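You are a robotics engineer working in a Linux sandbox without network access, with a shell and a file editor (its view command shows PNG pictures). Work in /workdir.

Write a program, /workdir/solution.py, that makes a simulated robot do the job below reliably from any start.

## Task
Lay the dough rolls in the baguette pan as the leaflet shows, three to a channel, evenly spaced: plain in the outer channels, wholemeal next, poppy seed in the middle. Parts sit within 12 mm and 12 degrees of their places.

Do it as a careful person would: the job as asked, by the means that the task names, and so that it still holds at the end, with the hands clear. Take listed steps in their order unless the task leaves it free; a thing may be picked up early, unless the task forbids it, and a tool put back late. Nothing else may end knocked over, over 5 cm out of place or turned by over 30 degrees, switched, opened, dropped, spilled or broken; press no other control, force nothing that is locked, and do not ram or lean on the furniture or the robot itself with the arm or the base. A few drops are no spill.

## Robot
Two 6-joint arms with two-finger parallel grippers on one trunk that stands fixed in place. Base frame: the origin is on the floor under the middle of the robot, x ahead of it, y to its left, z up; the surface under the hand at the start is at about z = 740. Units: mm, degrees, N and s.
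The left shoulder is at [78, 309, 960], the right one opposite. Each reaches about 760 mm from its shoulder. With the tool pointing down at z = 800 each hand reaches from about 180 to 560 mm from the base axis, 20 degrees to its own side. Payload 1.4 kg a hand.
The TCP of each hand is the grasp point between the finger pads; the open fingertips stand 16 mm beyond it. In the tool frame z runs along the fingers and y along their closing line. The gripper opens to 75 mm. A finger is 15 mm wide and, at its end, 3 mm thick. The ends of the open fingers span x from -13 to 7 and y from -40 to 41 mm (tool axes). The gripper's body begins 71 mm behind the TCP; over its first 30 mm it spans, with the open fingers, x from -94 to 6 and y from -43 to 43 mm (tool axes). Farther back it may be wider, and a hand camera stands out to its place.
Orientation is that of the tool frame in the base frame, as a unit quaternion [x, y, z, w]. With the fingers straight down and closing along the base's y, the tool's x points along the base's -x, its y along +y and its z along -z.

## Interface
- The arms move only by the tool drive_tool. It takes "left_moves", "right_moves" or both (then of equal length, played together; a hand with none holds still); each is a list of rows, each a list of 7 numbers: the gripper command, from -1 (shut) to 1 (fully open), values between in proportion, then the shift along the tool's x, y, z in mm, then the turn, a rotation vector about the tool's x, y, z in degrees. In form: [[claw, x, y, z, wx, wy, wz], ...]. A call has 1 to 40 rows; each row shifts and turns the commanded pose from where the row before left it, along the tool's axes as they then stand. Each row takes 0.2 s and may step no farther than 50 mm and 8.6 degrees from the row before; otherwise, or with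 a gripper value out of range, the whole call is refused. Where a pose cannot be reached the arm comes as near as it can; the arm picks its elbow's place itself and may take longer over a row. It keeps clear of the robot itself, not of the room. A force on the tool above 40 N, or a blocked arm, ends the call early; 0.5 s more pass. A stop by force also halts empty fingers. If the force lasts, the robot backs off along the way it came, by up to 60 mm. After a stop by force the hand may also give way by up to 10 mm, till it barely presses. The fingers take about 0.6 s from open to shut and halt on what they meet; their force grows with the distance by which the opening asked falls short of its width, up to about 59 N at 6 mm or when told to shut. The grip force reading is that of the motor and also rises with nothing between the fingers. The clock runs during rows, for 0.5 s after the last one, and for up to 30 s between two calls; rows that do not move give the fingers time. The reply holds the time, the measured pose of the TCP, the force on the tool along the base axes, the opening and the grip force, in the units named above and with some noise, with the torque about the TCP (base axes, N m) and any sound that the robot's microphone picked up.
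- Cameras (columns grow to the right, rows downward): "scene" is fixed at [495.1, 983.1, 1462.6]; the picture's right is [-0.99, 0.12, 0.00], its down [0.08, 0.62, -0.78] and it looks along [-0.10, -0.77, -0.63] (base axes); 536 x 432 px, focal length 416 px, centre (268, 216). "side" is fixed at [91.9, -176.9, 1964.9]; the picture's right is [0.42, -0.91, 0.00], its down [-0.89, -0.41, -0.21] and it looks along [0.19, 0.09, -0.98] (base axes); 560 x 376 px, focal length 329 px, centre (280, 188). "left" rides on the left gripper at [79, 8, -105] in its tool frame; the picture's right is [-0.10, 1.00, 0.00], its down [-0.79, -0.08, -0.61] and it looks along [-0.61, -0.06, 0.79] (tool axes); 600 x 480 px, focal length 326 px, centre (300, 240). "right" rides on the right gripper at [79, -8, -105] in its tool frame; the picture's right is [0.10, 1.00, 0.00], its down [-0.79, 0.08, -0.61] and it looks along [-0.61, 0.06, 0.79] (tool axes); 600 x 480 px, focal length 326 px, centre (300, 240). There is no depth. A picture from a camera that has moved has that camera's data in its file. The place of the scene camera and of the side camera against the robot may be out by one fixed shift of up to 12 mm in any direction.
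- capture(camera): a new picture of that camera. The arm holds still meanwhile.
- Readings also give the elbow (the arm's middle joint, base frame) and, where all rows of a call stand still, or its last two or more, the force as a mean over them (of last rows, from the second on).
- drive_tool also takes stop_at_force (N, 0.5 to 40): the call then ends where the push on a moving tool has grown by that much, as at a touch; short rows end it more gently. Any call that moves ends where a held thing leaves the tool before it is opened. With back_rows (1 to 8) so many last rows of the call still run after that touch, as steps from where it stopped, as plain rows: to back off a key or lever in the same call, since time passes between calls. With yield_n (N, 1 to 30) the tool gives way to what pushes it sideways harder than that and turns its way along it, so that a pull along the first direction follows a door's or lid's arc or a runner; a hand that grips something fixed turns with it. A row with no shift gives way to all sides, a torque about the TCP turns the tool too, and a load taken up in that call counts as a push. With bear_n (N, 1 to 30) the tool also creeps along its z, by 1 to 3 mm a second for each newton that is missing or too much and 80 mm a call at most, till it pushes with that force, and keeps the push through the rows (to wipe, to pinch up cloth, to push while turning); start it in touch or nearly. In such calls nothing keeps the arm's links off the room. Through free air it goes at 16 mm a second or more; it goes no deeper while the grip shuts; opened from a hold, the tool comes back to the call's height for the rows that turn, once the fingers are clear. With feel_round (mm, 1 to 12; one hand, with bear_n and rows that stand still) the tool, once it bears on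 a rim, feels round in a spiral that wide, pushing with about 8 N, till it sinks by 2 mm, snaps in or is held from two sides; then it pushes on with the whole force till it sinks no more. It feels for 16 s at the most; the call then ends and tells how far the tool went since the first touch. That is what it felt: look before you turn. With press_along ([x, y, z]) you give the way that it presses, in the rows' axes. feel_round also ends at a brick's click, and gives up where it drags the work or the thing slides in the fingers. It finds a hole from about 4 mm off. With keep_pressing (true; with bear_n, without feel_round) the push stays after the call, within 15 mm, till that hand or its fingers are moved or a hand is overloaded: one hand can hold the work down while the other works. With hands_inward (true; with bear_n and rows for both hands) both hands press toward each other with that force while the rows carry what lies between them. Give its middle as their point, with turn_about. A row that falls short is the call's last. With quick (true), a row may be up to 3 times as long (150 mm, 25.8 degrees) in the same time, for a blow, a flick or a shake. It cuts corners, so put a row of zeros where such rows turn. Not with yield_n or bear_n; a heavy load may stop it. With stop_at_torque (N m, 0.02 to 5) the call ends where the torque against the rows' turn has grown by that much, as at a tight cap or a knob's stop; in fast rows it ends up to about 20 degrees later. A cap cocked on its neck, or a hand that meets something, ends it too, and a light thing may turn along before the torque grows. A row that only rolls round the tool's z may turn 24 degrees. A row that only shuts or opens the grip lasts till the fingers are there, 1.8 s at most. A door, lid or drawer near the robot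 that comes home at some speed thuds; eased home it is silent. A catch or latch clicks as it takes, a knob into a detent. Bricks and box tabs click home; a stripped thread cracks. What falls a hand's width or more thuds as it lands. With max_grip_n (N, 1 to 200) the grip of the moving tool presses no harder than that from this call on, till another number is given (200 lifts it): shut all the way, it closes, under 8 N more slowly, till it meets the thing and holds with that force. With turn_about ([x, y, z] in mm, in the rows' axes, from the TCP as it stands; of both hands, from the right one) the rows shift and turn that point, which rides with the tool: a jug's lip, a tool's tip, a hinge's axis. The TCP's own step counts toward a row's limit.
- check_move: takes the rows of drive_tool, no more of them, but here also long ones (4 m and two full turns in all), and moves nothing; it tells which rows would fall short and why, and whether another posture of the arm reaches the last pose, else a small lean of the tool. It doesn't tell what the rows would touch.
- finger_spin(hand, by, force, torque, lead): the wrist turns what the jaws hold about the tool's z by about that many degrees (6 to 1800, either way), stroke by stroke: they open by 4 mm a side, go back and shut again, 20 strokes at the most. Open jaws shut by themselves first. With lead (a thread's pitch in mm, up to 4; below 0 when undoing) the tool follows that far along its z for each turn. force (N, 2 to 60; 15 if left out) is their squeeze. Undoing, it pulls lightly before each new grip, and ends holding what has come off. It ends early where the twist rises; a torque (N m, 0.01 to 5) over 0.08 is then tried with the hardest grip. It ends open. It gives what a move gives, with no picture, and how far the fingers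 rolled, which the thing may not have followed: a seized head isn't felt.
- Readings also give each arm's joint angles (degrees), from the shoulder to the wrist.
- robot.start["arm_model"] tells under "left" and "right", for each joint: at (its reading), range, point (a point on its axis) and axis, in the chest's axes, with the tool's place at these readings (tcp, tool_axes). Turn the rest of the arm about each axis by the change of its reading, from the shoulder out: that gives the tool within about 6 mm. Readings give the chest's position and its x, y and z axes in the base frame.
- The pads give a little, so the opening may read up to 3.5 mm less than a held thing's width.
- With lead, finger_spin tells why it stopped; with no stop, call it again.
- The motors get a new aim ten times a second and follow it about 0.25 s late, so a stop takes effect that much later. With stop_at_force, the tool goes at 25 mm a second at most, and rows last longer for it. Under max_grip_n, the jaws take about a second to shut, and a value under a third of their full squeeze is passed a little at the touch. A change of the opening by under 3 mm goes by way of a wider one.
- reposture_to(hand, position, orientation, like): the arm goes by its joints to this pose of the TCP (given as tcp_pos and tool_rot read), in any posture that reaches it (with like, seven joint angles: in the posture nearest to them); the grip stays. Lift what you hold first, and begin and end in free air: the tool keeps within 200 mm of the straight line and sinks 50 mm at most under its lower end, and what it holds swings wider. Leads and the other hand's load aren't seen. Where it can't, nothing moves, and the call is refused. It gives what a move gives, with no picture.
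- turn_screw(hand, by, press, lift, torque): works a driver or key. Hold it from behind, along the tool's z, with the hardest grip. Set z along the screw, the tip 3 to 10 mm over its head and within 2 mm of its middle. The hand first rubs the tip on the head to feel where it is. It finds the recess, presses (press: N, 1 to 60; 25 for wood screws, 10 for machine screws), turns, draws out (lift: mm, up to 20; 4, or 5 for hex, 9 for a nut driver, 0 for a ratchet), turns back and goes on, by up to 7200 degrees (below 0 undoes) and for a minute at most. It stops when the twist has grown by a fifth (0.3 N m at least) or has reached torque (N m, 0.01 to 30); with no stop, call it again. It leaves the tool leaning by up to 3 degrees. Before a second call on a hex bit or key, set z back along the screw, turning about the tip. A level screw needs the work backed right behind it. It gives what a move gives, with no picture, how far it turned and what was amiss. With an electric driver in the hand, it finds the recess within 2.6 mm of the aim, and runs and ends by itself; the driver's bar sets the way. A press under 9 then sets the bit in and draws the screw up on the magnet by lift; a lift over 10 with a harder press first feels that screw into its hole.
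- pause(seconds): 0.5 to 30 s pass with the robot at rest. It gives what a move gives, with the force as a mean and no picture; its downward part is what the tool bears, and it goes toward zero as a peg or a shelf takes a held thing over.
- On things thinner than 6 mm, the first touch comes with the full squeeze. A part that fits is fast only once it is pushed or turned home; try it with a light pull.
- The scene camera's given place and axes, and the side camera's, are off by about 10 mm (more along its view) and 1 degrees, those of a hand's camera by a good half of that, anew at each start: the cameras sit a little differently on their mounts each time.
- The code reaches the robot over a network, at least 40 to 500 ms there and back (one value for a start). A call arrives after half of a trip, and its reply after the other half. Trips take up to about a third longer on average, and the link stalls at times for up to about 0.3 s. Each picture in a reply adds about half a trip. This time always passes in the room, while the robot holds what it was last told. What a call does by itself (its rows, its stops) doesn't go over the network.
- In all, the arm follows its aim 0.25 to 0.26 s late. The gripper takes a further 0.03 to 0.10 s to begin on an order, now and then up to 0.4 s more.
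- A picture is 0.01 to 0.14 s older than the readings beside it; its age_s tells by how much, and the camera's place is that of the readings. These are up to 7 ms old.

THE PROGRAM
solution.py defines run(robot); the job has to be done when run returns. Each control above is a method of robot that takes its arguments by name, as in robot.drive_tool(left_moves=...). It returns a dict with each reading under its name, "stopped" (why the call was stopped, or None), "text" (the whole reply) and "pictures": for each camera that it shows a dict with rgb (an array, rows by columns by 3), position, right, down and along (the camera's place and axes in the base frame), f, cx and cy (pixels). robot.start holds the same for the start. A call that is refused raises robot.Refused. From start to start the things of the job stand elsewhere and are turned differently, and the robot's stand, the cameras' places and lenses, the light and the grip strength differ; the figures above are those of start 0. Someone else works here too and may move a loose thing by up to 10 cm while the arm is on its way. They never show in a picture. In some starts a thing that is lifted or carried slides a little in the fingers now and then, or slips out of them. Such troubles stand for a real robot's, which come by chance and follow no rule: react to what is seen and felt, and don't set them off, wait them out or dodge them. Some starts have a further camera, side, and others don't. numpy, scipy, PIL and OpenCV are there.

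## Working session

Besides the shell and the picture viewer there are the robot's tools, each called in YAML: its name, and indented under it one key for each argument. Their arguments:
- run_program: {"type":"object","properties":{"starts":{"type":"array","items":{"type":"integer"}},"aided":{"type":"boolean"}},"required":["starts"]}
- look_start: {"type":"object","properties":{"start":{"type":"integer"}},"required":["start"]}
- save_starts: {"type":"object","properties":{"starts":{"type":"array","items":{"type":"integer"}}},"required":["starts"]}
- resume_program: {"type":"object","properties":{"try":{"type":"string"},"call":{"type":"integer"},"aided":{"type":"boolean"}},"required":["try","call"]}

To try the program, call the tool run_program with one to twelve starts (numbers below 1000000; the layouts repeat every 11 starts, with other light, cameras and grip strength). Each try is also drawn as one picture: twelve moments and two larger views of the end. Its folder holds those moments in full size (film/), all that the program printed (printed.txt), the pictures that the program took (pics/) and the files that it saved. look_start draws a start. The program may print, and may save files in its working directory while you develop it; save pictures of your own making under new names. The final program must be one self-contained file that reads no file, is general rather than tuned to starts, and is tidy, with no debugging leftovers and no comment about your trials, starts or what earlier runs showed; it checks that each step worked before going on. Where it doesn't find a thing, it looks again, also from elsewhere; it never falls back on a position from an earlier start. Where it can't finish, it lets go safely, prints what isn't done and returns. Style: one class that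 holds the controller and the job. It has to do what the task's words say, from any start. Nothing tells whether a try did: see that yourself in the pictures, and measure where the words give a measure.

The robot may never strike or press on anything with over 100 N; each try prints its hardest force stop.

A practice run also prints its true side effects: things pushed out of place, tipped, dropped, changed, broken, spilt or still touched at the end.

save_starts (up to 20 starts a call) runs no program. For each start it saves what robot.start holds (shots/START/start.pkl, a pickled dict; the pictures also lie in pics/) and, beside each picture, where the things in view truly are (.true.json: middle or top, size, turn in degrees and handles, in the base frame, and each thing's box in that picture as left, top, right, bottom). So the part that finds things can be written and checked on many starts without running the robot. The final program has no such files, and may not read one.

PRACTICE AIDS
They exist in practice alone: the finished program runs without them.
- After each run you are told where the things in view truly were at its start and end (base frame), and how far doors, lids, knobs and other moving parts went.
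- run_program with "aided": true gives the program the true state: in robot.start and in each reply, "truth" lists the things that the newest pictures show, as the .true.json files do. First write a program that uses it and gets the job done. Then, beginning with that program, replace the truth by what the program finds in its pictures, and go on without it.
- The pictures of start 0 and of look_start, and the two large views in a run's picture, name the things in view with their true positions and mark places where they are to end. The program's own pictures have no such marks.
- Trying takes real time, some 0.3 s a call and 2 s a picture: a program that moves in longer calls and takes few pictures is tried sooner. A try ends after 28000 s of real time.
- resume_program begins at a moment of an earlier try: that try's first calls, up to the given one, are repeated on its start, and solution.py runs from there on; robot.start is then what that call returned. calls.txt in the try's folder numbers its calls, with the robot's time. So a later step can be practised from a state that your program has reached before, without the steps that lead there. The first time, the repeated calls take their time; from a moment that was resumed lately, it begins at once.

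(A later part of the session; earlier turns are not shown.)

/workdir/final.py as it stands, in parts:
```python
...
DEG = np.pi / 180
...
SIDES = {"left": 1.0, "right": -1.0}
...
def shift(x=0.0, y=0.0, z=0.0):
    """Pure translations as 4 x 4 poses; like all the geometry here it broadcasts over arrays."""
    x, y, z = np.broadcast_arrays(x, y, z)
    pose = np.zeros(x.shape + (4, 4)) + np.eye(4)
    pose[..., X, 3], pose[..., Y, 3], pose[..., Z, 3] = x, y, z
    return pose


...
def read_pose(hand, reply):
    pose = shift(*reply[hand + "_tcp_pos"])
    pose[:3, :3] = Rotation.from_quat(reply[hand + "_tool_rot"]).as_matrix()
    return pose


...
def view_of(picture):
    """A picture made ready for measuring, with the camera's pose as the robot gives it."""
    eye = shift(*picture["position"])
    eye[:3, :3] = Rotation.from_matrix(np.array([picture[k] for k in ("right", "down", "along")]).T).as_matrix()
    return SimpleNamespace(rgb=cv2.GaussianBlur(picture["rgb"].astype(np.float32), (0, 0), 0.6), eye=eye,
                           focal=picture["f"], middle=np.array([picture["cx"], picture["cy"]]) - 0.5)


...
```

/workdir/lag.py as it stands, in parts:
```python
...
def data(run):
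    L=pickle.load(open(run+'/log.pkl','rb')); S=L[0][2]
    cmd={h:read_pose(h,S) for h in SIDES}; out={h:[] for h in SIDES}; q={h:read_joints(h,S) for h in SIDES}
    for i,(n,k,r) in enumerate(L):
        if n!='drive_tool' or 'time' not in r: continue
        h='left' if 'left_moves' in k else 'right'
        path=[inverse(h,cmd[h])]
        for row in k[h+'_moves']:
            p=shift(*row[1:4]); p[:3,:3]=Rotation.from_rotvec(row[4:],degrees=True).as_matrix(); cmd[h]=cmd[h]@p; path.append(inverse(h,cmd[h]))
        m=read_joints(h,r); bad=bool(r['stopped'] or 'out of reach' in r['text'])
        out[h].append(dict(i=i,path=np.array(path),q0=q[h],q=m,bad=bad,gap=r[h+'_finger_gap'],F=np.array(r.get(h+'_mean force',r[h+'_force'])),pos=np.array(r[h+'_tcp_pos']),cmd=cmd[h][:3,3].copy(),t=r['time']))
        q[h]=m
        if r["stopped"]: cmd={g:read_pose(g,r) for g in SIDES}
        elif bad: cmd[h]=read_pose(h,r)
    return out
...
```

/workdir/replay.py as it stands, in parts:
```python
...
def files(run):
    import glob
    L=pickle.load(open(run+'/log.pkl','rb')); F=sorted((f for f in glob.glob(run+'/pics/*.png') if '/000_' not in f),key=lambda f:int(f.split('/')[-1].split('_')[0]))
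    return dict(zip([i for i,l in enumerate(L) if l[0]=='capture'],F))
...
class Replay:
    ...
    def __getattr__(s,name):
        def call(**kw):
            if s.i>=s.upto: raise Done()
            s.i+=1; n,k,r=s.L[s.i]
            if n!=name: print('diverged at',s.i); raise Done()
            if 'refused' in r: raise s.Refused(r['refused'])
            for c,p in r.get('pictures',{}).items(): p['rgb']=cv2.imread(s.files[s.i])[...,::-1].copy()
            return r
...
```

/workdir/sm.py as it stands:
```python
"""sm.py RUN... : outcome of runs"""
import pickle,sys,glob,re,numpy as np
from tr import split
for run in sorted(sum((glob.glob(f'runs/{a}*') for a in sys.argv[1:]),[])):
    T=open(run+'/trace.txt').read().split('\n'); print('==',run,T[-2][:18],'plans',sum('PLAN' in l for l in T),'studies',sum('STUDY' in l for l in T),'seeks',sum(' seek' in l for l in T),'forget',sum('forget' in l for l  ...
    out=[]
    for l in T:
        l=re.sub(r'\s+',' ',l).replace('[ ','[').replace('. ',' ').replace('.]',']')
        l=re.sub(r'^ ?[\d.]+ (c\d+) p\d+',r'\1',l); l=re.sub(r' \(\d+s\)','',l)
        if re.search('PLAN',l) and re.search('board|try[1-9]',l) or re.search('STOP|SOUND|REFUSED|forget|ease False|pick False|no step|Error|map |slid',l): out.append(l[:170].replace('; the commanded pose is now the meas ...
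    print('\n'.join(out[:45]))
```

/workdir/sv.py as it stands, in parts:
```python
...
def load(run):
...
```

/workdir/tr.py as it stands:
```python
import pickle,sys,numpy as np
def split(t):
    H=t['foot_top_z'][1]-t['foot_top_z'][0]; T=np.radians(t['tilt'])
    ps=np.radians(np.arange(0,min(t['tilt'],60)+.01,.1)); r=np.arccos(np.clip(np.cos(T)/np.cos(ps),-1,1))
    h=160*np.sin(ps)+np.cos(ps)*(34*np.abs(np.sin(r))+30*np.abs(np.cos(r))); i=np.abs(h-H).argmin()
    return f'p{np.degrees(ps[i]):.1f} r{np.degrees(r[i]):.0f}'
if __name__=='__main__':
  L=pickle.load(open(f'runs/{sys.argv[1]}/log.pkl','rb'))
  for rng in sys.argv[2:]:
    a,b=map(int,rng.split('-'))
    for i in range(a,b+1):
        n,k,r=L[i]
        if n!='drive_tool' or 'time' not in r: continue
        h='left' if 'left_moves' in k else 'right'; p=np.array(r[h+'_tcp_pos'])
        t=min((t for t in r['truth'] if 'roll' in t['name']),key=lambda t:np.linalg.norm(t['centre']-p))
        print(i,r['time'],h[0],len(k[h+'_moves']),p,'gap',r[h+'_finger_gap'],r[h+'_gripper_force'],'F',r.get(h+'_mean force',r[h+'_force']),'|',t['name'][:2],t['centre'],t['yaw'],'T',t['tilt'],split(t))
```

```bash
cd /workdir && python3 sm.py 019_start6 | cut -c1-175; grep "studied" runs/019_start6/trace.txt | sed 's/  */ /g' | cut -c8-130 | head -30; head -24 runs/019_start3/trace.txt | grep -v look | sed 's/  */ /g' | cut -c1-260; python3 tr.py 019_start3 27-36 | cut -c1-110
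```

```text
== runs/019_start6  976.4 c500 p152 n plans 18 studies 5 seeks 40 forget 3 Not done: no roll lies right in channel 3 at 0 mm
c26 map pan [388 -51.1] y1.7 true [380.0, -55.0, 757.0] rolls 13
c169 PLAN right wh[467 -36 760] y-89 p-1 t-0(0.98) |err[6.8 11.8 0.5] y2 T3 -> board try1 cost42.5 s51 lean-4 pitch-31 depth7.0 gap42
c191 PLAN right wh[515 -451 765] y93 p0 t0(1.00) |err[22.7 13.7 -0.1] y2 T1 -> 5 try2 cost3.3 s0 lean0 pitch-0 depth7.0 gap55
c289 PLAN right wh[729 -398 754] y114 p-1 t0(0.43) |err[19.5 20 0.5] y3 T143 -> board try0 cost30.3 s40 lean28 pitch-20 depth5.4 gap53
c311 forget wh[458 -457 766] y-176 p-0 t-0(0.81) |err[19 10.4 0.4] y2 T143
c323 forget pl[280 -483 784] y96 p3 t-76(0.55) |err[22.3 -5.4 18.8] y2 T3
c323 PLAN right wh[463 -456 766] y4 p-0 t-136(0.94) |err[23.8 11.4 0.3] y2 T143 -> board try1 cost40.4 s12 lean-24 pitch-0 depth6.0 gap55
c344 forget wh[414 -461 765] y-59 p0 t-76(0.35) |err[44.4 22.8 0.1] y-4 T3
c346 PLAN right wh[394 -474 766] y127 p0 t0(0.99) |err[24.4 10.2 0.9] y2 T3 -> 11 try2 cost3.4 s1 lean0 pitch-8 depth7.0 gap55
c424 no step; rolls 14 todo [8]
c427 no step; rolls 14 todo [8]
c429 no step; rolls 14 todo [8]
c431 no step; rolls 14 todo [8]
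c433 no step; rolls 14 todo [8]
c435 no step; rolls 14 todo [8]
c437 no step; rolls 14 todo [8]
c439 no step; rolls 14 todo [8]
c441 no step; rolls 14 todo [8]
c443 no step; rolls 14 todo [8]
c445 no step; rolls 14 todo [8]
c447 no step; rolls 14 todo [8]
c449 no step; rolls 14 todo [8]
c451 no step; rolls 14 todo [8]
c453 no step; rolls 14 todo [8]
c457 no step; rolls 14 todo [8]
c459 no step; rolls 14 todo [8]
c462 no step; rolls 14 todo [8]
c464 no step; rolls 14 todo [8]
c466 no step; rolls 14 todo [8]
c468 no step; rolls 14 todo [8]
c471 no step; rolls 14 todo [8]
c474 no step; rolls 14 todo [8]
c477 no step; rolls 14 todo [8]
c479 no step; rolls 14 todo [8]
c481 no step; rolls 14 todo [8]
c484 no step; rolls 14 todo [8]
c487 no step; rolls 14 todo [8]
c500 no step; rolls 14 todo [8]
c147 p46 studied from -23 r327 found 0.98 share 1.00 -> 0:0.44 -40:0.22 136:0.21 | err[20.2 18. 0.3] y3 T143
c271 p77 studied from -31 r197 found 0.95 share 1.00 -> 0:0.98 | err[25.7 4.8 0.8] y2 T1
c323 p93 studied from -18 r205 found 0.00 share 0.50 -> 0:1.00 | err[26.1 5.7 -0.1] y2 T3
c346 p99 studied from 16 r218 found 0.96 share 1.00 -> 0:0.99 | err[24.4 10.2 0.9] y2 T3
c457 p135 studied from -6 r247 found 0.80 share 1.00 -> 0:0.98 | err[15.4 14.6 -0.9] y4 T4
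 44.8 c26 p12 map pan [327.7 45.3] y1.0 true [330.0, 45.0, 757.0] rolls 15
 61.8 c28 p13 ease False miss[-226.4 427.1 276.2] [ 186.2 474.2 1052.2] lean-3 pitch-10 F[ 0. 0.6 -0.2]
 79.4 c37 p17 slid ('left', np.float64(36.0)) pan [326.2 45.9] y1.1 true [('five channel baguette pan', [330.0, 45.0, 757.0], -90.0)]
 79.4 c38 p18 ease False miss[ 11.7 -150.6 227.7] [ 423.9 -102.9 1003.8] lean12 pitch5 F[-2.8 -2.4 -1.7]
 102.9 c49 p22 slid ('right', np.float64(37.5347205945651)) pan [326.1 46.3] y1.2 true [('five channel baguette pan', [330.0, 45.0, 757.0], -90.0)]
 107.0 c51 p23 ease False miss[-226.1 429. 277.8] [ 185.3 477.3 1053.8] lean-2 pitch-11 F[0.6 1.9 1.8]
 124.7 c60 p27 slid ('left', np.float64(37.57234088901271)) pan [325.2 46.7] y1.2 true [('five channel baguette pan', [330.0, 45.0, 757.0], -90.0)]
 124.7 c60 p27 seek
27 61.8 r 12 [ 191.6 -489.3 1058.2] gap 8.1 0.0 F [1.32, -1.43, 1.98] | wh [195.0, -386.0, 767.0] -94.0 T 1 p0
29 64.9 l 10 [ 325.3  318.6 1021.2] gap 8.2 0.1 F [-3.48, -0.48, -2.51] | pl [334.0, 515.0, 767.0] -88.0 T 1 p
31 68.7 l 13 [ 422.3  105.5 1000.3] gap 74.9 0.2 F [-3.92, 1.98, -2.61] | wh [666.0, 326.0, 756.0] 14.0 T 31 p
33 72.9 l 15 [ 192.7  489.9 1057.8] gap 74.9 0.1 F [1.82, 2.09, 2.23] | po [217.0, 506.0, 767.0] -91.0 T 1 p0.
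34 75.6 r 10 [ 326.2 -321.1 1021.4] gap 8.1 0.0 F [-3.41, 0.03, -2.71] | pl [312.0, -388.0, 767.0] -96.0 T 1 p
36 79.4 r 13 [ 425.2 -105.6 1000.2] gap 75.2 0.1 F [-3.66, -1.73, -2.0] | wh [429.0, -396.0, 767.0] -95.0 T 1 
```

```bash
cd /workdir && cat > where.py <<'EOF'
"""where.py RUN x y : captures which show a point, best first -> crops"""
from lag import *
from replay import files
import cv2
run='runs/'+sys.argv[1]; L=pickle.load(open(run+'/log.pkl','rb')); F=files(run); P=np.array([*map(float,sys.argv[2:4]),760]); O=[]
for i,f in F.items():
    p=next(iter(L[i][2]['pictures'].values())); d=P-p['position']; c=np.array([p['right'],p['down'],p['along']])@d
    if c[2]>30:
        u=c[:2]/c[2]*p['f']+[p['cx'],p['cy']]
        if 30<u[0]<570 and 20<u[1]<300: O.append((np.linalg.norm(d),i,u,np.degrees(np.arcsin(-d[2]/np.linalg.norm(d)))))
O.sort(key=lambda o:o[0]); print([(i,int(r),int(e)) for r,i,u,e in O][:20]); ims=[]
for r,i,u,e in O[:8]:
    im=np.pad(cv2.imread(F[i]),((130,130),(130,130),(0,0))); x,y=u.astype(int); im=np.clip((im[y:y+260,x:x+260]/255)**.75*290,0,255).astype(np.uint8).copy(); cv2.putText(im,str(i),(3,14),0,.5,(0,255,255)); ims.append(im)
ims+=[ims[0]*0]*(-len(ims)%4); cv2.imwrite('v/a.png',np.vstack([np.hstack(ims[i:i+4]) for i in range(0,len(ims),4)]))
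EOF
python3 where.py 019_start6 756 384
cat > tcp.py <<'EOF'
from lag import *
for run in sys.argv[1:]:
    L=pickle.load(open(run+'/log.pkl','rb'))
    for h in SIDES:
        E=[]
        for n,k,r in L:
            if n=='drive_tool' and h+'_moves' in k and 25<r.get(h+'_finger_gap',0)<35 and k[h+'_moves'][0][0]==-1 and r[h+'_tcp_pos'][2]<800:
                T=read_pose(h,r); t=min((t for t in r['truth'] if 'roll' in t['name']),key=lambda t:np.linalg.norm(t['centre']-T[:3,3]))
                d=np.array(t['centre'])-(T@shift(z=9))[:3,3]; a=np.array([np.cos(t['yaw']*DEG),np.sin(t['yaw']*DEG),0])
                if abs(a[1])>.95 and T[2,2]<-.97 and np.linalg.norm(d)<25: E.append(d)
        if E: print(run,h,len(E),'median',np.median(E,0),'sd',np.std(E,0))
EOF
python3 tcp.py runs/01[6-9]*
```

```text
[(51, 236, 45), (49, 261, 51), (58, 263, 50), (41, 376, 64), (466, 400, 43), (464, 430, 49), (484, 431, 50), (33, 458, 48), (13, 460, 38), (9, 550, 40), (3, 571, 39), (172, 709, 10)]
runs/016_start4 left 28 median [6.16 5.24 2.35] sd [2.82 2.76 2.55]
runs/016_start4 right 5 median [  9.63 -12.29   5.07] sd [3.13 8.43 1.21]
runs/017_start0 left 37 median [ 1.18 -6.31  6.28] sd [1.09 2.45 1.97]
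runs/018_start0 left 29 median [-0.22 -3.54  4.18] sd [2.05 7.82 3.12]
runs/018_start0 right 44 median [ 1.97 -0.23 -0.07] sd [1.03 6.82 2.19]
runs/018_start5 left 17 median [0.01 5.67 3.65] sd [1.99 7.3  1.13]
runs/018_start5 right 33 median [ 0.69 -2.84  2.2 ] sd [0.99 5.16 1.01]
runs/019_start3 left 17 median [0.1  3.37 2.99] sd [ 3.83 11.12  2.01]
runs/019_start3 right 14 median [ 0.62 10.4   7.42] sd [1.43 3.04 2.  ]
runs/019_start6 left 28 median [1.74 5.84 2.7 ] sd [2.51 6.89 2.77]
runs/019_start6 right 30 median [2.38 0.95 6.72] sd [5.21 9.17 2.47]
```

View /workdir/v/a.png

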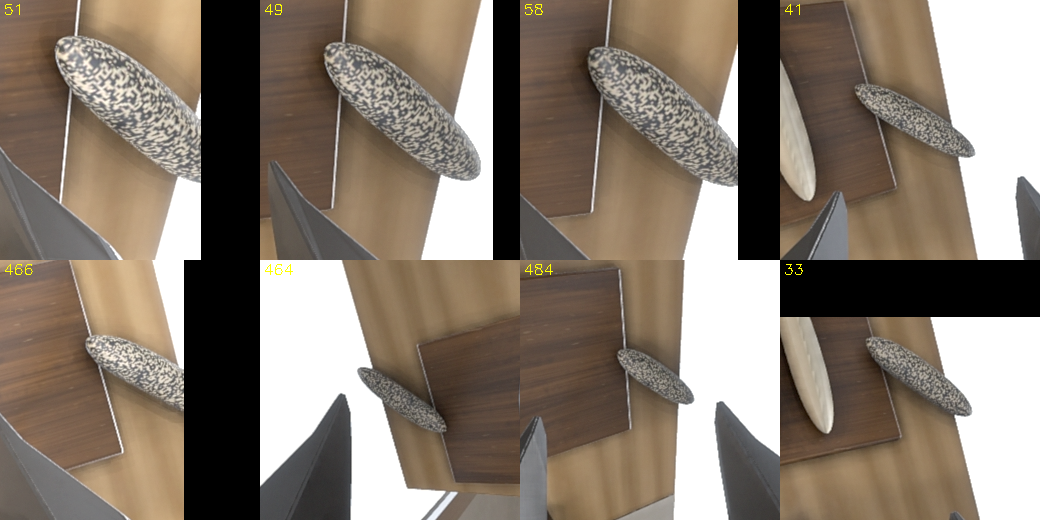

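```bash
cd /workdir && ls && wc -l src/* && cat build.sh && cat ed.py
```

```text
arm.py
bench.pkl
build.sh
cal.py
cal2.py
cal3.py
cams7.pkl
col.pkl
ed.py
ev.py
ev2.py
ev3.py
ev_018_start0.pkl
ev_018_start5.pkl
exp6.py
exp7.py
exp8.py
exp9.py
eyes.pkl
final.py
hist.py
lag.py
lag2.py
lag3.py
m.py
mos.py
o1.txt
o2.txt
off.py
old
pics
replay.py
runs
see.py
shots
sm.py
solution.py
src
start0
stats.pkl
stats0.pkl
stats6.pkl
sv.py
sv2.py
sv3.py
sv4.py
sv5.py
sv6.py
t_a.py
t_b.py
t_c.py
t_c2.py
t_d.py
t_e.py
t_f.py
t_fing.py
t_g.py
t_h.py
t_leaf.py
t_p.py
t_plat.py
t_s.py
t_shape.py
t_top.py
tcp.py
tr.py
v
var1.py
where.py
z.py
z2.py
  125 src/c1.py
  302 src/c2.py
  109 src/c3.py
   85 src/c4.py
  173 src/c5.py
  204 src/c6.py
   90 src/dev.py
   83 src/edge.py
  196 src/find.py
  125 src/geo.py
   11 src/log.py
    1 src/order
  105 src/plan.py
   86 src/shapes.py
   76 src/vis.py
 1771 total
#!/bin/bash
cd /workdir/src; cat $(for f in $(cat order); do echo $f.py; done) > ../final.py; cd ..
if [ "$1" = final ]; then cp final.py solution.py; else cat final.py src/dev.py $1 > solution.py; fi
python3 -c "import ast;ast.parse(open('solution.py').read())"
def sub(f,a,b,n=1):
    s=open('src/'+f).read(); assert s.count(a)>=1,(f,a); open('src/'+f,'w').write(s.replace(a,b) if n==0 else s.replace(a,b,n))
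def cut(f,start,end,new):
    s=open('src/'+f).read(); i=s.index(start); j=s.index(end,i+1) if end else len(s); open('src/'+f,'w').write(s[:i]+new+s[j:])
```

```bash
cd /workdir && cat src/geo.py src/vis.py src/shapes.py src/edge.py
```

```text
from itertools import product
from types import SimpleNamespace

import cv2
import numpy as np
from scipy.optimize import linear_sum_assignment
from scipy.spatial.transform import Rotation

X, Y, Z = 0, 1, 2
DEG = np.pi / 180

# The arms. Joints: swing, shoulder, elbow, wrist pitch, wrist yaw, tool roll.
SIDES = {"left": 1.0, "right": -1.0}
SHOULDER = np.array([60.0, 300.0, 960.0])
SHOULDER_OUT, UPPER_ARM, FOREARM, WRIST, TOOL = 20.0, 264.0, (-60.0, 0.0, 245.0), 74.0, (44.0, 0.0, 166.3)
JOINT_LOW = np.array([-140, -80, 20, -84, -80, -110]) * DEG
JOINT_HIGH = np.array([140, 112, 170, 84, 80, 110]) * DEG
JOINT_PLAY = np.array([0.25, 0.3, 1.0, 0.8, 0.6, 0.87]) * DEG
LOADED_PLAY = np.array([0, 1.7, 0, 0.25, 0, 0]) * DEG


def shift(x=0.0, y=0.0, z=0.0):
    """Pure translations as 4 x 4 poses; like all the geometry here it broadcasts over arrays."""
    x, y, z = np.broadcast_arrays(x, y, z)
    pose = np.zeros(x.shape + (4, 4)) + np.eye(4)
    pose[..., X, 3], pose[..., Y, 3], pose[..., Z, 3] = x, y, z
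    return pose


def spin(axis, angle):
    """Pure rotations about a coordinate axis."""
    pose = np.zeros(np.shape(angle) + (4, 4)) + np.eye(4)
    i, j = (axis + 1) % 3, (axis + 2) % 3
    pose[..., i, i] = pose[..., j, j] = np.cos(angle)
    pose[..., j, i], pose[..., i, j] = np.sin(angle), -np.sin(angle)
    return pose


def pose_from(values):
    """The pose for [x, y, z, yaw, pitch, roll]."""
    x, y, z, yaw, pitch, roll = np.moveaxis(np.asarray(values, float), -1, 0)
    return shift(x, y, z) @ spin(Z, yaw) @ spin(Y, pitch) @ spin(X, roll)


def values_of(pose):
    return np.r_[pose[:3, 3], Rotation.from_matrix(pose[:3, :3]).as_euler("ZYX")]


def carry(pose, points):
    return points @ np.swapaxes(pose[..., :3, :3], -1, -2) + pose[..., None, :3, 3]


def step_between(start, end):
    """Shift and rotation vector (degrees) from one pose to another, in the axes of the first."""
    step = np.linalg.inv(start) @ end
    return np.r_[step[:3, 3], Rotation.from_matrix(step[:3, :3]).as_rotvec(degrees=True)]


def blend(start, end, share):
    step = step_between(start, end) * share
    pose = shift(*step[:3])
    pose[:3, :3] = Rotation.from_rotvec(step[3:], degrees=True).as_matrix()
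    return start @ pose


def pointing_down(yaw=0.0, lean=0.0, pitch=0.0):
    """The tool turned by yaw from straight down, then leant about its x and pitched about its y."""
    return spin(Z, yaw) @ spin(Y, np.pi) @ spin(X, lean) @ spin(Y, pitch)


def forward(hand, joints):
    q = np.moveaxis(joints, -1, 0)
    return (shift(*SHOULDER * [1, SIDES[hand], 1]) @ spin(Z, q[0]) @ shift(SHOULDER_OUT) @ spin(Y, q[1])
            @ shift(z=UPPER_ARM) @ spin(Y, q[2]) @ shift(*FOREARM) @ spin(Y, q[3]) @ shift(z=WRIST)
            @ spin(X, q[4]) @ spin(Z, q[5]) @ shift(*TOOL))


def inverse(hand, pose):
    """The joints for tool poses, NaN where the arm is too short."""
    x, y, z = np.moveaxis((pose @ shift(*-np.array(TOOL)))[..., :3, 3] - SHOULDER * [1, SIDES[hand], 1], -1, 0)
    swing = np.arctan2(y, x)
    m = spin(Z, -swing) @ pose
    pitch = np.arctan2(m[..., 0, 2], m[..., 2, 2]) % (2 * np.pi)
    out, up = np.hypot(x, y) - SHOULDER_OUT - WRIST * np.sin(pitch), z - WRIST * np.cos(pitch)
    fore = np.linalg.norm(FOREARM)
    cosine = (out ** 2 + up ** 2 - UPPER_ARM ** 2 - fore ** 2) / (2 * UPPER_ARM * fore)
    bend = np.arccos(np.where(np.abs(cosine) < 1, cosine, np.nan))
    shoulder = np.arctan2(out, up) - np.arctan2(fore * np.sin(bend), UPPER_ARM + fore * cosine)
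    elbow = bend - np.arctan2(FOREARM[X], FOREARM[Z])
    return np.stack([swing, shoulder, elbow, pitch - shoulder - elbow, -np.arcsin(np.clip(m[..., 1, 2], -1, 1)),
                     np.arctan2(m[..., 1, 0], m[..., 1, 1])], -1)


def joint_margin(joints):
    """How far the joints are from their nearest limit; negative where they are beyond it or NaN."""
    return np.nan_to_num(np.minimum(joints - JOINT_LOW, JOINT_HIGH - joints).min(-1), nan=-1.0)


def read_joints(hand, reply):
    angles, mirror = reply[hand + "_joint angles"], -SIDES[hand]
    return np.array([mirror * angles[0], angles[1], angles[3], angles[4], mirror * (angles[5] - 90),
                     mirror * angles[6]]) * DEG


def read_pose(hand, reply):
    pose = shift(*reply[hand + "_tcp_pos"])
    pose[:3, :3] = Rotation.from_quat(reply[hand + "_tool_rot"]).as_matrix()
    return pose


def rows_along(hand, path, claw, stride=45.0):
    """Rows for drive_tool that follow a list of joint sets, straight in joint space."""
    rows = []
    for start, end in zip(path, path[1:]):
        count = 1
        while True:
            poses = forward(hand, np.linspace(start, end, count + 1))
            steps = np.array([step_between(a, b) for a, b in zip(poses, poses[1:])])
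            excess = max(np.linalg.norm(steps[:, :3], axis=1).max() / stride,
                         np.linalg.norm(steps[:, 3:], axis=1).max() / 8.4)
            if excess <= 1:
                break
            count = max(count + 1, int(count * excess))
        rows += [[claw, *step] for step in steps.tolist()]
    return rows


def view_of(picture):
    """A picture made ready for measuring, with the camera's pose as the robot gives it."""
    eye = shift(*picture["position"])
    eye[:3, :3] = Rotation.from_matrix(np.array([picture[k] for k in ("right", "down", "along")]).T).as_matrix()
    return SimpleNamespace(rgb=cv2.GaussianBlur(picture["rgb"].astype(np.float32), (0, 0), 0.6), eye=eye,
                           focal=picture["f"], middle=np.array([picture["cx"], picture["cy"]]) - 0.5)


def project(view, points):
    """Pixels of points that are given in the camera's frame."""
    return points[..., :2] / np.maximum(points[..., 2:], 1.0) * view.focal + view.middle


def sample(image, pixels, outside=0):
    flat = pixels.reshape(len(pixels), -1, 2).astype(np.float32)
    if len(flat) > 30000:
        return np.concatenate([sample(image, part, outside) for part in np.array_split(pixels, 2)])
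    values = cv2.remap(image, flat, None, cv2.INTER_LINEAR, borderValue=(outside,) * 3)
    return values.reshape(pixels.shape[:-1] + image.shape[2:])


def hull_of(view, pose, piece):
    """The corners of a convex piece's outline, in its own frame, with their depths and pixels."""
    seen = carry(pose, piece)
    ahead = seen[:, Z] > 25
    if ahead.sum() < 3:
        return None
    pixels = project(view, seen[ahead])
    order = cv2.convexHull(pixels.astype(np.float32), returnPoints=False).ravel()
    return piece[ahead][order], seen[ahead][order, Z], pixels[order]


def paint(mask, pixels, rim=0):
    corners = np.round(pixels * 4).astype(np.int32)
    cv2.fillConvexPoly(mask, corners, 1, shift=2)
    if rim:
        cv2.polylines(mask, [corners], True, 1, 2 * rim, shift=2)


def stretches(hull, pitch=2.0, count=5):
    """Cuts an outline into short stretches of `count` pixels each.

    Returns each stretch's middle on the thing, and the pixels and outward normals along it."""
    corners, depths, pixels = (np.concatenate([a, a[:1]]) for a in hull)
    along = np.r_[0, np.cumsum(np.linalg.norm(np.diff(pixels, axis=0), axis=1))]
    total = max(int(along[-1] / pitch / count), 3) * count
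    at = (np.arange(total) + 0.5) * along[-1] / total
    table = np.c_[pixels, corners / depths[:, None], 1 / depths]
    table = np.stack([np.interp(at, along, column) for column in table.T], -1)
    tangents = np.roll(table[:, :2], -1, 0) - np.roll(table[:, :2], 1, 0)
    normals = tangents[:, ::-1] * [1, -1] / (np.linalg.norm(tangents, axis=1, keepdims=True) + 1e-9)
    points = (table[:, 2:5] / table[:, 5:])[count // 2::count]
    return points, table[:, :2].reshape(-1, count, 2), normals.reshape(-1, count, 2)


def cover(view, pose, pieces, hidden, rim=3):
    """Adds a thing to the mask of what is hidden; returns its pieces' outlines."""
    hulls = [hull for hull in (hull_of(view, pose, piece) for piece in pieces) if hull is not None]
    for hull in hulls:
        paint(hidden, hull[2], rim)
    return hulls


def outline(view, pose, pieces, hidden, pitch=2.0):
    """The stretches of a thing's outline, and which are in sight; the thing is then added to the mask."""
    hulls = cover(view, pose, pieces, hidden, rim=0)
    if not hulls:
        return np.zeros((0, 3)), np.zeros((0, 5, 2)), np.zeros((0, 5, 2)), np.zeros(0, bool)
    points, pixels, normals = (np.concatenate(parts) for parts in zip(*(stretches(hull, pitch) for hull in hulls)))
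    free = sample(hidden, np.round(pixels + 2 * normals), outside=1).max(1) == 0
    free &= np.all((pixels > 3) & (pixels < np.array(hidden.shape[::-1]) - 4), axis=(1, 2))
    for hull in hulls:
        paint(hidden, hull[2], rim=3)
    return points, pixels, normals, free


# ---- The things, each in its own frame. A roll's x is its axis; the pan's x runs across its channels.

TABLE = 740.0
KINDS = ("plain", "wholemeal", "poppy")
RECIPE = ("plain", "wholemeal", "poppy", "wholemeal", "plain")
PLACES_ALONG = (190.0, -190.0, 0.0)
ROLL_HALF, ROLL_WIDE, ROLL_HIGH, ROLL_FLAT = 80.0, 17.95, 16.7, 13.3
PAN_HALF, PAN_BAR, PAN_RAIL, PAN_FLOOR, CHANNEL, CHANNEL_RADIUS = (205.0, 301.0), 9.0, 32.0, 6.0, 78.0, 43.0
BOARD_HALF, BOARD_TOP, BOARD_BESIDE_PAN = (237.5, 94.0), 12.0, (55.0, 440.0)
LEAFLET_FOOT, LEAFLET_HALF, LEAFLET_SLOPE, LEAFLET_TOP = 220.0, 235.0, 1.5, 320.0
PLATFORM = np.array([[-120.0, -430.0, 782.0], [153.0, 430.0, 893.0]])
GUARD_MARGIN = 14.0

# A finger, section by section: z in the tool frame, the two ends of its width along x, its thickness.
FINGER = np.array([[16, 3.5, -6.5, 1.2], [12, 7, -9, 2.2], [-2, 7, -21, 5], [-20, 6.5, -36, 10.2],
                   [-52, 6, -80, 24], [-71, 2, -94, 26]])
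FINGERTIP = FINGER[0, 0]


def grid(*axes):
    return np.stack(np.meshgrid(*axes, indexing="ij"), -1).reshape(-1, len(axes)).astype(float)


def span(half, count=13):
    return np.linspace(-half, half, count)


def girth(along):
    """A roll's thickness at a place along its axis, as a share of that at its middle."""
    return (1 - np.minimum(np.abs(along) / ROLL_HALF, 1) ** 2.6) ** 0.555


def roll_skin(along):
    """Rings of points round a roll: ellipses with a flat underside."""
    around, size = np.arange(48) * np.pi / 24, girth(along)[:, None]
    return np.stack(np.broadcast_arrays(along[:, None], ROLL_WIDE * size * np.cos(around),
                                        np.maximum(ROLL_HIGH * size * np.sin(around), -ROLL_FLAT)), -1)


def pan_height(across):
    off_middle = (across + CHANNEL / 2) % CHANNEL - CHANNEL / 2
    sheet = PAN_FLOOR + CHANNEL_RADIUS - np.sqrt(CHANNEL_RADIUS ** 2 - off_middle ** 2)
    return np.where(np.abs(across) > 2.5 * CHANNEL, PAN_RAIL, sheet)


def over_pan(points):
    return np.all(np.abs(points[..., :2]) < PAN_HALF, axis=-1)


def behind_pan(points, eye):
    """Which points the pan's ridges hide from an eye, all in the pan's frame."""
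    ways = (eye - points) / np.linalg.norm(eye - points, axis=1, keepdims=True)
    rays = points[:, None] + ways[:, None] * np.arange(6, 70, 4)[:, None]
    return (over_pan(rays) & (rays[..., Z] < pan_height(rays[..., X]) + 1.5)).any(1)


def pieces_of(kind):
    """Convex pieces, as clouds of points, that make up a thing's outline."""
    if kind in KINDS:
        return [roll_skin(ROLL_HALF * np.cos(np.linspace(0, np.pi, 41))).reshape(-1, 3)]
    if kind == "board":
        return [grid(span(BOARD_HALF[X]), span(BOARD_HALF[Y]), [0, BOARD_TOP])]
    width, length = PAN_HALF
    pieces = [grid(span(width), span(length), [0, PAN_BAR])]
    pieces += [grid([side * 2.5 * CHANNEL, side * width], span(length), [0, PAN_RAIL]) for side in (1, -1)]
    for ridge in np.arange(-1.5, 2) * CHANNEL:
        for flanks in ([-9, -1, 1, 9], [-23, -9, 9, 23]):
            corners = grid(ridge + np.array(flanks), span(length - 6))
            pieces.append(np.c_[corners, pan_height(corners[:, X])])
    return pieces


def finger_pieces(gap):
    pieces = []
    for side in (1, -1):
        rings = [np.array([[front, gap / 2, z], [front, gap / 2 + thick, z], [back, gap / 2, z],
                           [back, gap / 2 + min(thick, 2 + thick / 2), z]]) * [1, side, 1]
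                 for z, front, back, thick in FINGER]
        pieces += [np.r_[a, b] for a, b in zip(rings, rings[1:])]
    return pieces


def gripper_body(gap):
    return grid(np.linspace(-94, 6, 6), span(max(46, gap / 2 + 27), 7), [-101, -57])


def ramp(values, low, high):
    return np.clip((values - low) / (high - low), 0, 1)


def warmth_of(colour):
    return (colour[..., 0] - colour[..., 2]) / (colour.sum(-1) + 20)


def redness_of(colour):
    return 3 * (colour @ np.float32([1, -2, 1])) / (colour.sum(-1) + 20)


def edge_scores(view, kind, pixels, normals, reach):
    """How much each pixel step along the normals, from -reach to reach, looks like the rim of such a thing."""
    steps = np.arange(-reach - 9, reach + 10) + 0.4 * (kind == "poppy")
    strips = sample(view.rgb, pixels[:, :, None] + normals[:, :, None] * steps[:, None])
    colour, grain = strips.mean(1), strips.mean(-1).std(1)

    def band(values, first, last):
        return sum(values[:, 9 + step:][:, :2 * reach + 1] for step in range(first, last + 1)) / (last + 1 - first)

    def rise(values):
        return 2 * (band(values, 1, 2) - band(values, -2, -1))

    level = band(colour.mean(-1), -7, 7) / 2 + colour.mean((1, 2))[:, None] / 2 + 25
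    light, warmth = rise(colour.mean(-1)) / level, rise(colour[..., 0] - colour[..., 2]) / level
    warm_inside, warm_outside = (ramp(warmth_of(band(colour, *ends)), 0.06, 0.12) for ends in ((-9, -2), (2, 7)))
    speckled = ramp(band(grain, -9, -2) / level, 0.03, 0.06)
    lighter, warmer = np.maximum(light, 0), np.maximum(warmth, 0)
    near_reds, far_reds = (redness_of(band(colour, -last, -first)) - redness_of(band(colour, first, last))
                           for first, last in ((1, 3), (2, 7)))
    if kind == "pan":
        scores = (5 * warmer * warm_outside + 1.5 * lighter * (reach < 10)) * (1 - 0.7 * warm_inside)
    elif kind == "board":
        scores = (3 * np.maximum(light + warmth / 2, 0) + 12 * np.maximum(near_reds - 0.01, 0)) * ramp(far_reds, 0, 0.04)
        scores *= warm_inside * warm_outside
    elif kind == "fingers":
        scores = 4 * np.hypot(lighter, warmer)
    elif kind == "poppy":
        scores = speckled * (20 * np.maximum(rise(warmth_of(strips).mean(1)), 0) + 1.5 * np.abs(light)
                             + 4 * np.maximum(-rise(grain), 0) / level)
    elif kind == "plain":
        scores = 6 * np.hypot(light, 1.5 * warmth) * (1 - 0.85 * warm_inside) * (1 - 0.8 * speckled)
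    else:
        scores = (6 * np.hypot(light, 1.5 * warmth) * (0.35 + 0.65 * ramp(np.abs(far_reds), 0.01, 0.035))
                  + 20 * np.maximum(np.abs(near_reds) - 0.015, 0)) * (0.3 + 0.7 * warm_inside) * (1 - 0.8 * speckled)
    return np.log1p(scores)


def nearest_edges(scores, spread):
    """The best edge on each profile near its middle: its offset in pixels and its strength."""
    reach = scores.shape[1] // 2
    offsets = np.arange(1 - reach, reach)
    before, here, after = scores[:, :-2], scores[:, 1:-1], scores[:, 2:]
    weighted = here * (here >= before) * (here >= after) * np.exp(-0.5 * (offsets / spread) ** 2)
    rows, best = np.arange(len(scores)), weighted.argmax(1)
    before, here, after = before[rows, best], here[rows, best], after[rows, best]
    fine = np.clip((after - before) / (2 * (2 * here - before - after) + 1e-6), -0.5, 0.5)
    return offsets[best] + fine, np.where(weighted[rows, best] > 0, here, 0.0)


def likeliest_shift(scores, effects, rng):
    """Random search for the unit-normal error whose `effects` (pixels a profile) put most profiles on edges."""
    reach = scores.shape[1] // 2
    rows = np.arange(len(scores))
    _, strengths, axes = np.linalg.svd(effects, full_matrices=False)
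    axes = axes[:max(int((strengths > 0.7 * np.sqrt(len(scores))).sum()), 1)]
    effects = effects @ axes.T
    sizes = np.sqrt((effects ** 2).mean(0))
    blur = max(np.linalg.norm(sizes) / 3, 1.5)
    tries = np.r_[np.zeros((1, len(axes))), rng.normal(size=(1500, len(axes))) * 1.2]
    while True:
        soft = cv2.GaussianBlur(cv2.dilate(scores, np.ones((1, 2 * int(blur / 2) + 1))), (0, 1), blur / 2)
        soft = np.pad(soft - soft.mean(1, keepdims=True), ((0, 0), (1, 1)))
        columns = np.clip(np.round(tries @ effects.T).astype(int) + reach + 1, 0, 2 * reach + 2)
        merit = 0.4 * soft[rows, columns].sum(1) - 0.5 * (tries ** 2).sum(1)
        tries = tries[np.argsort(-merit)[:25]]
        if blur <= 1.5:
            return tries[0] @ axes
        tries = np.r_[tries, tries.repeat(24, 0) + rng.normal(size=(600, len(axes))) * np.minimum(blur / 2 / sizes, 0.6)]
        blur = max(blur * 0.6, 1.5)
```

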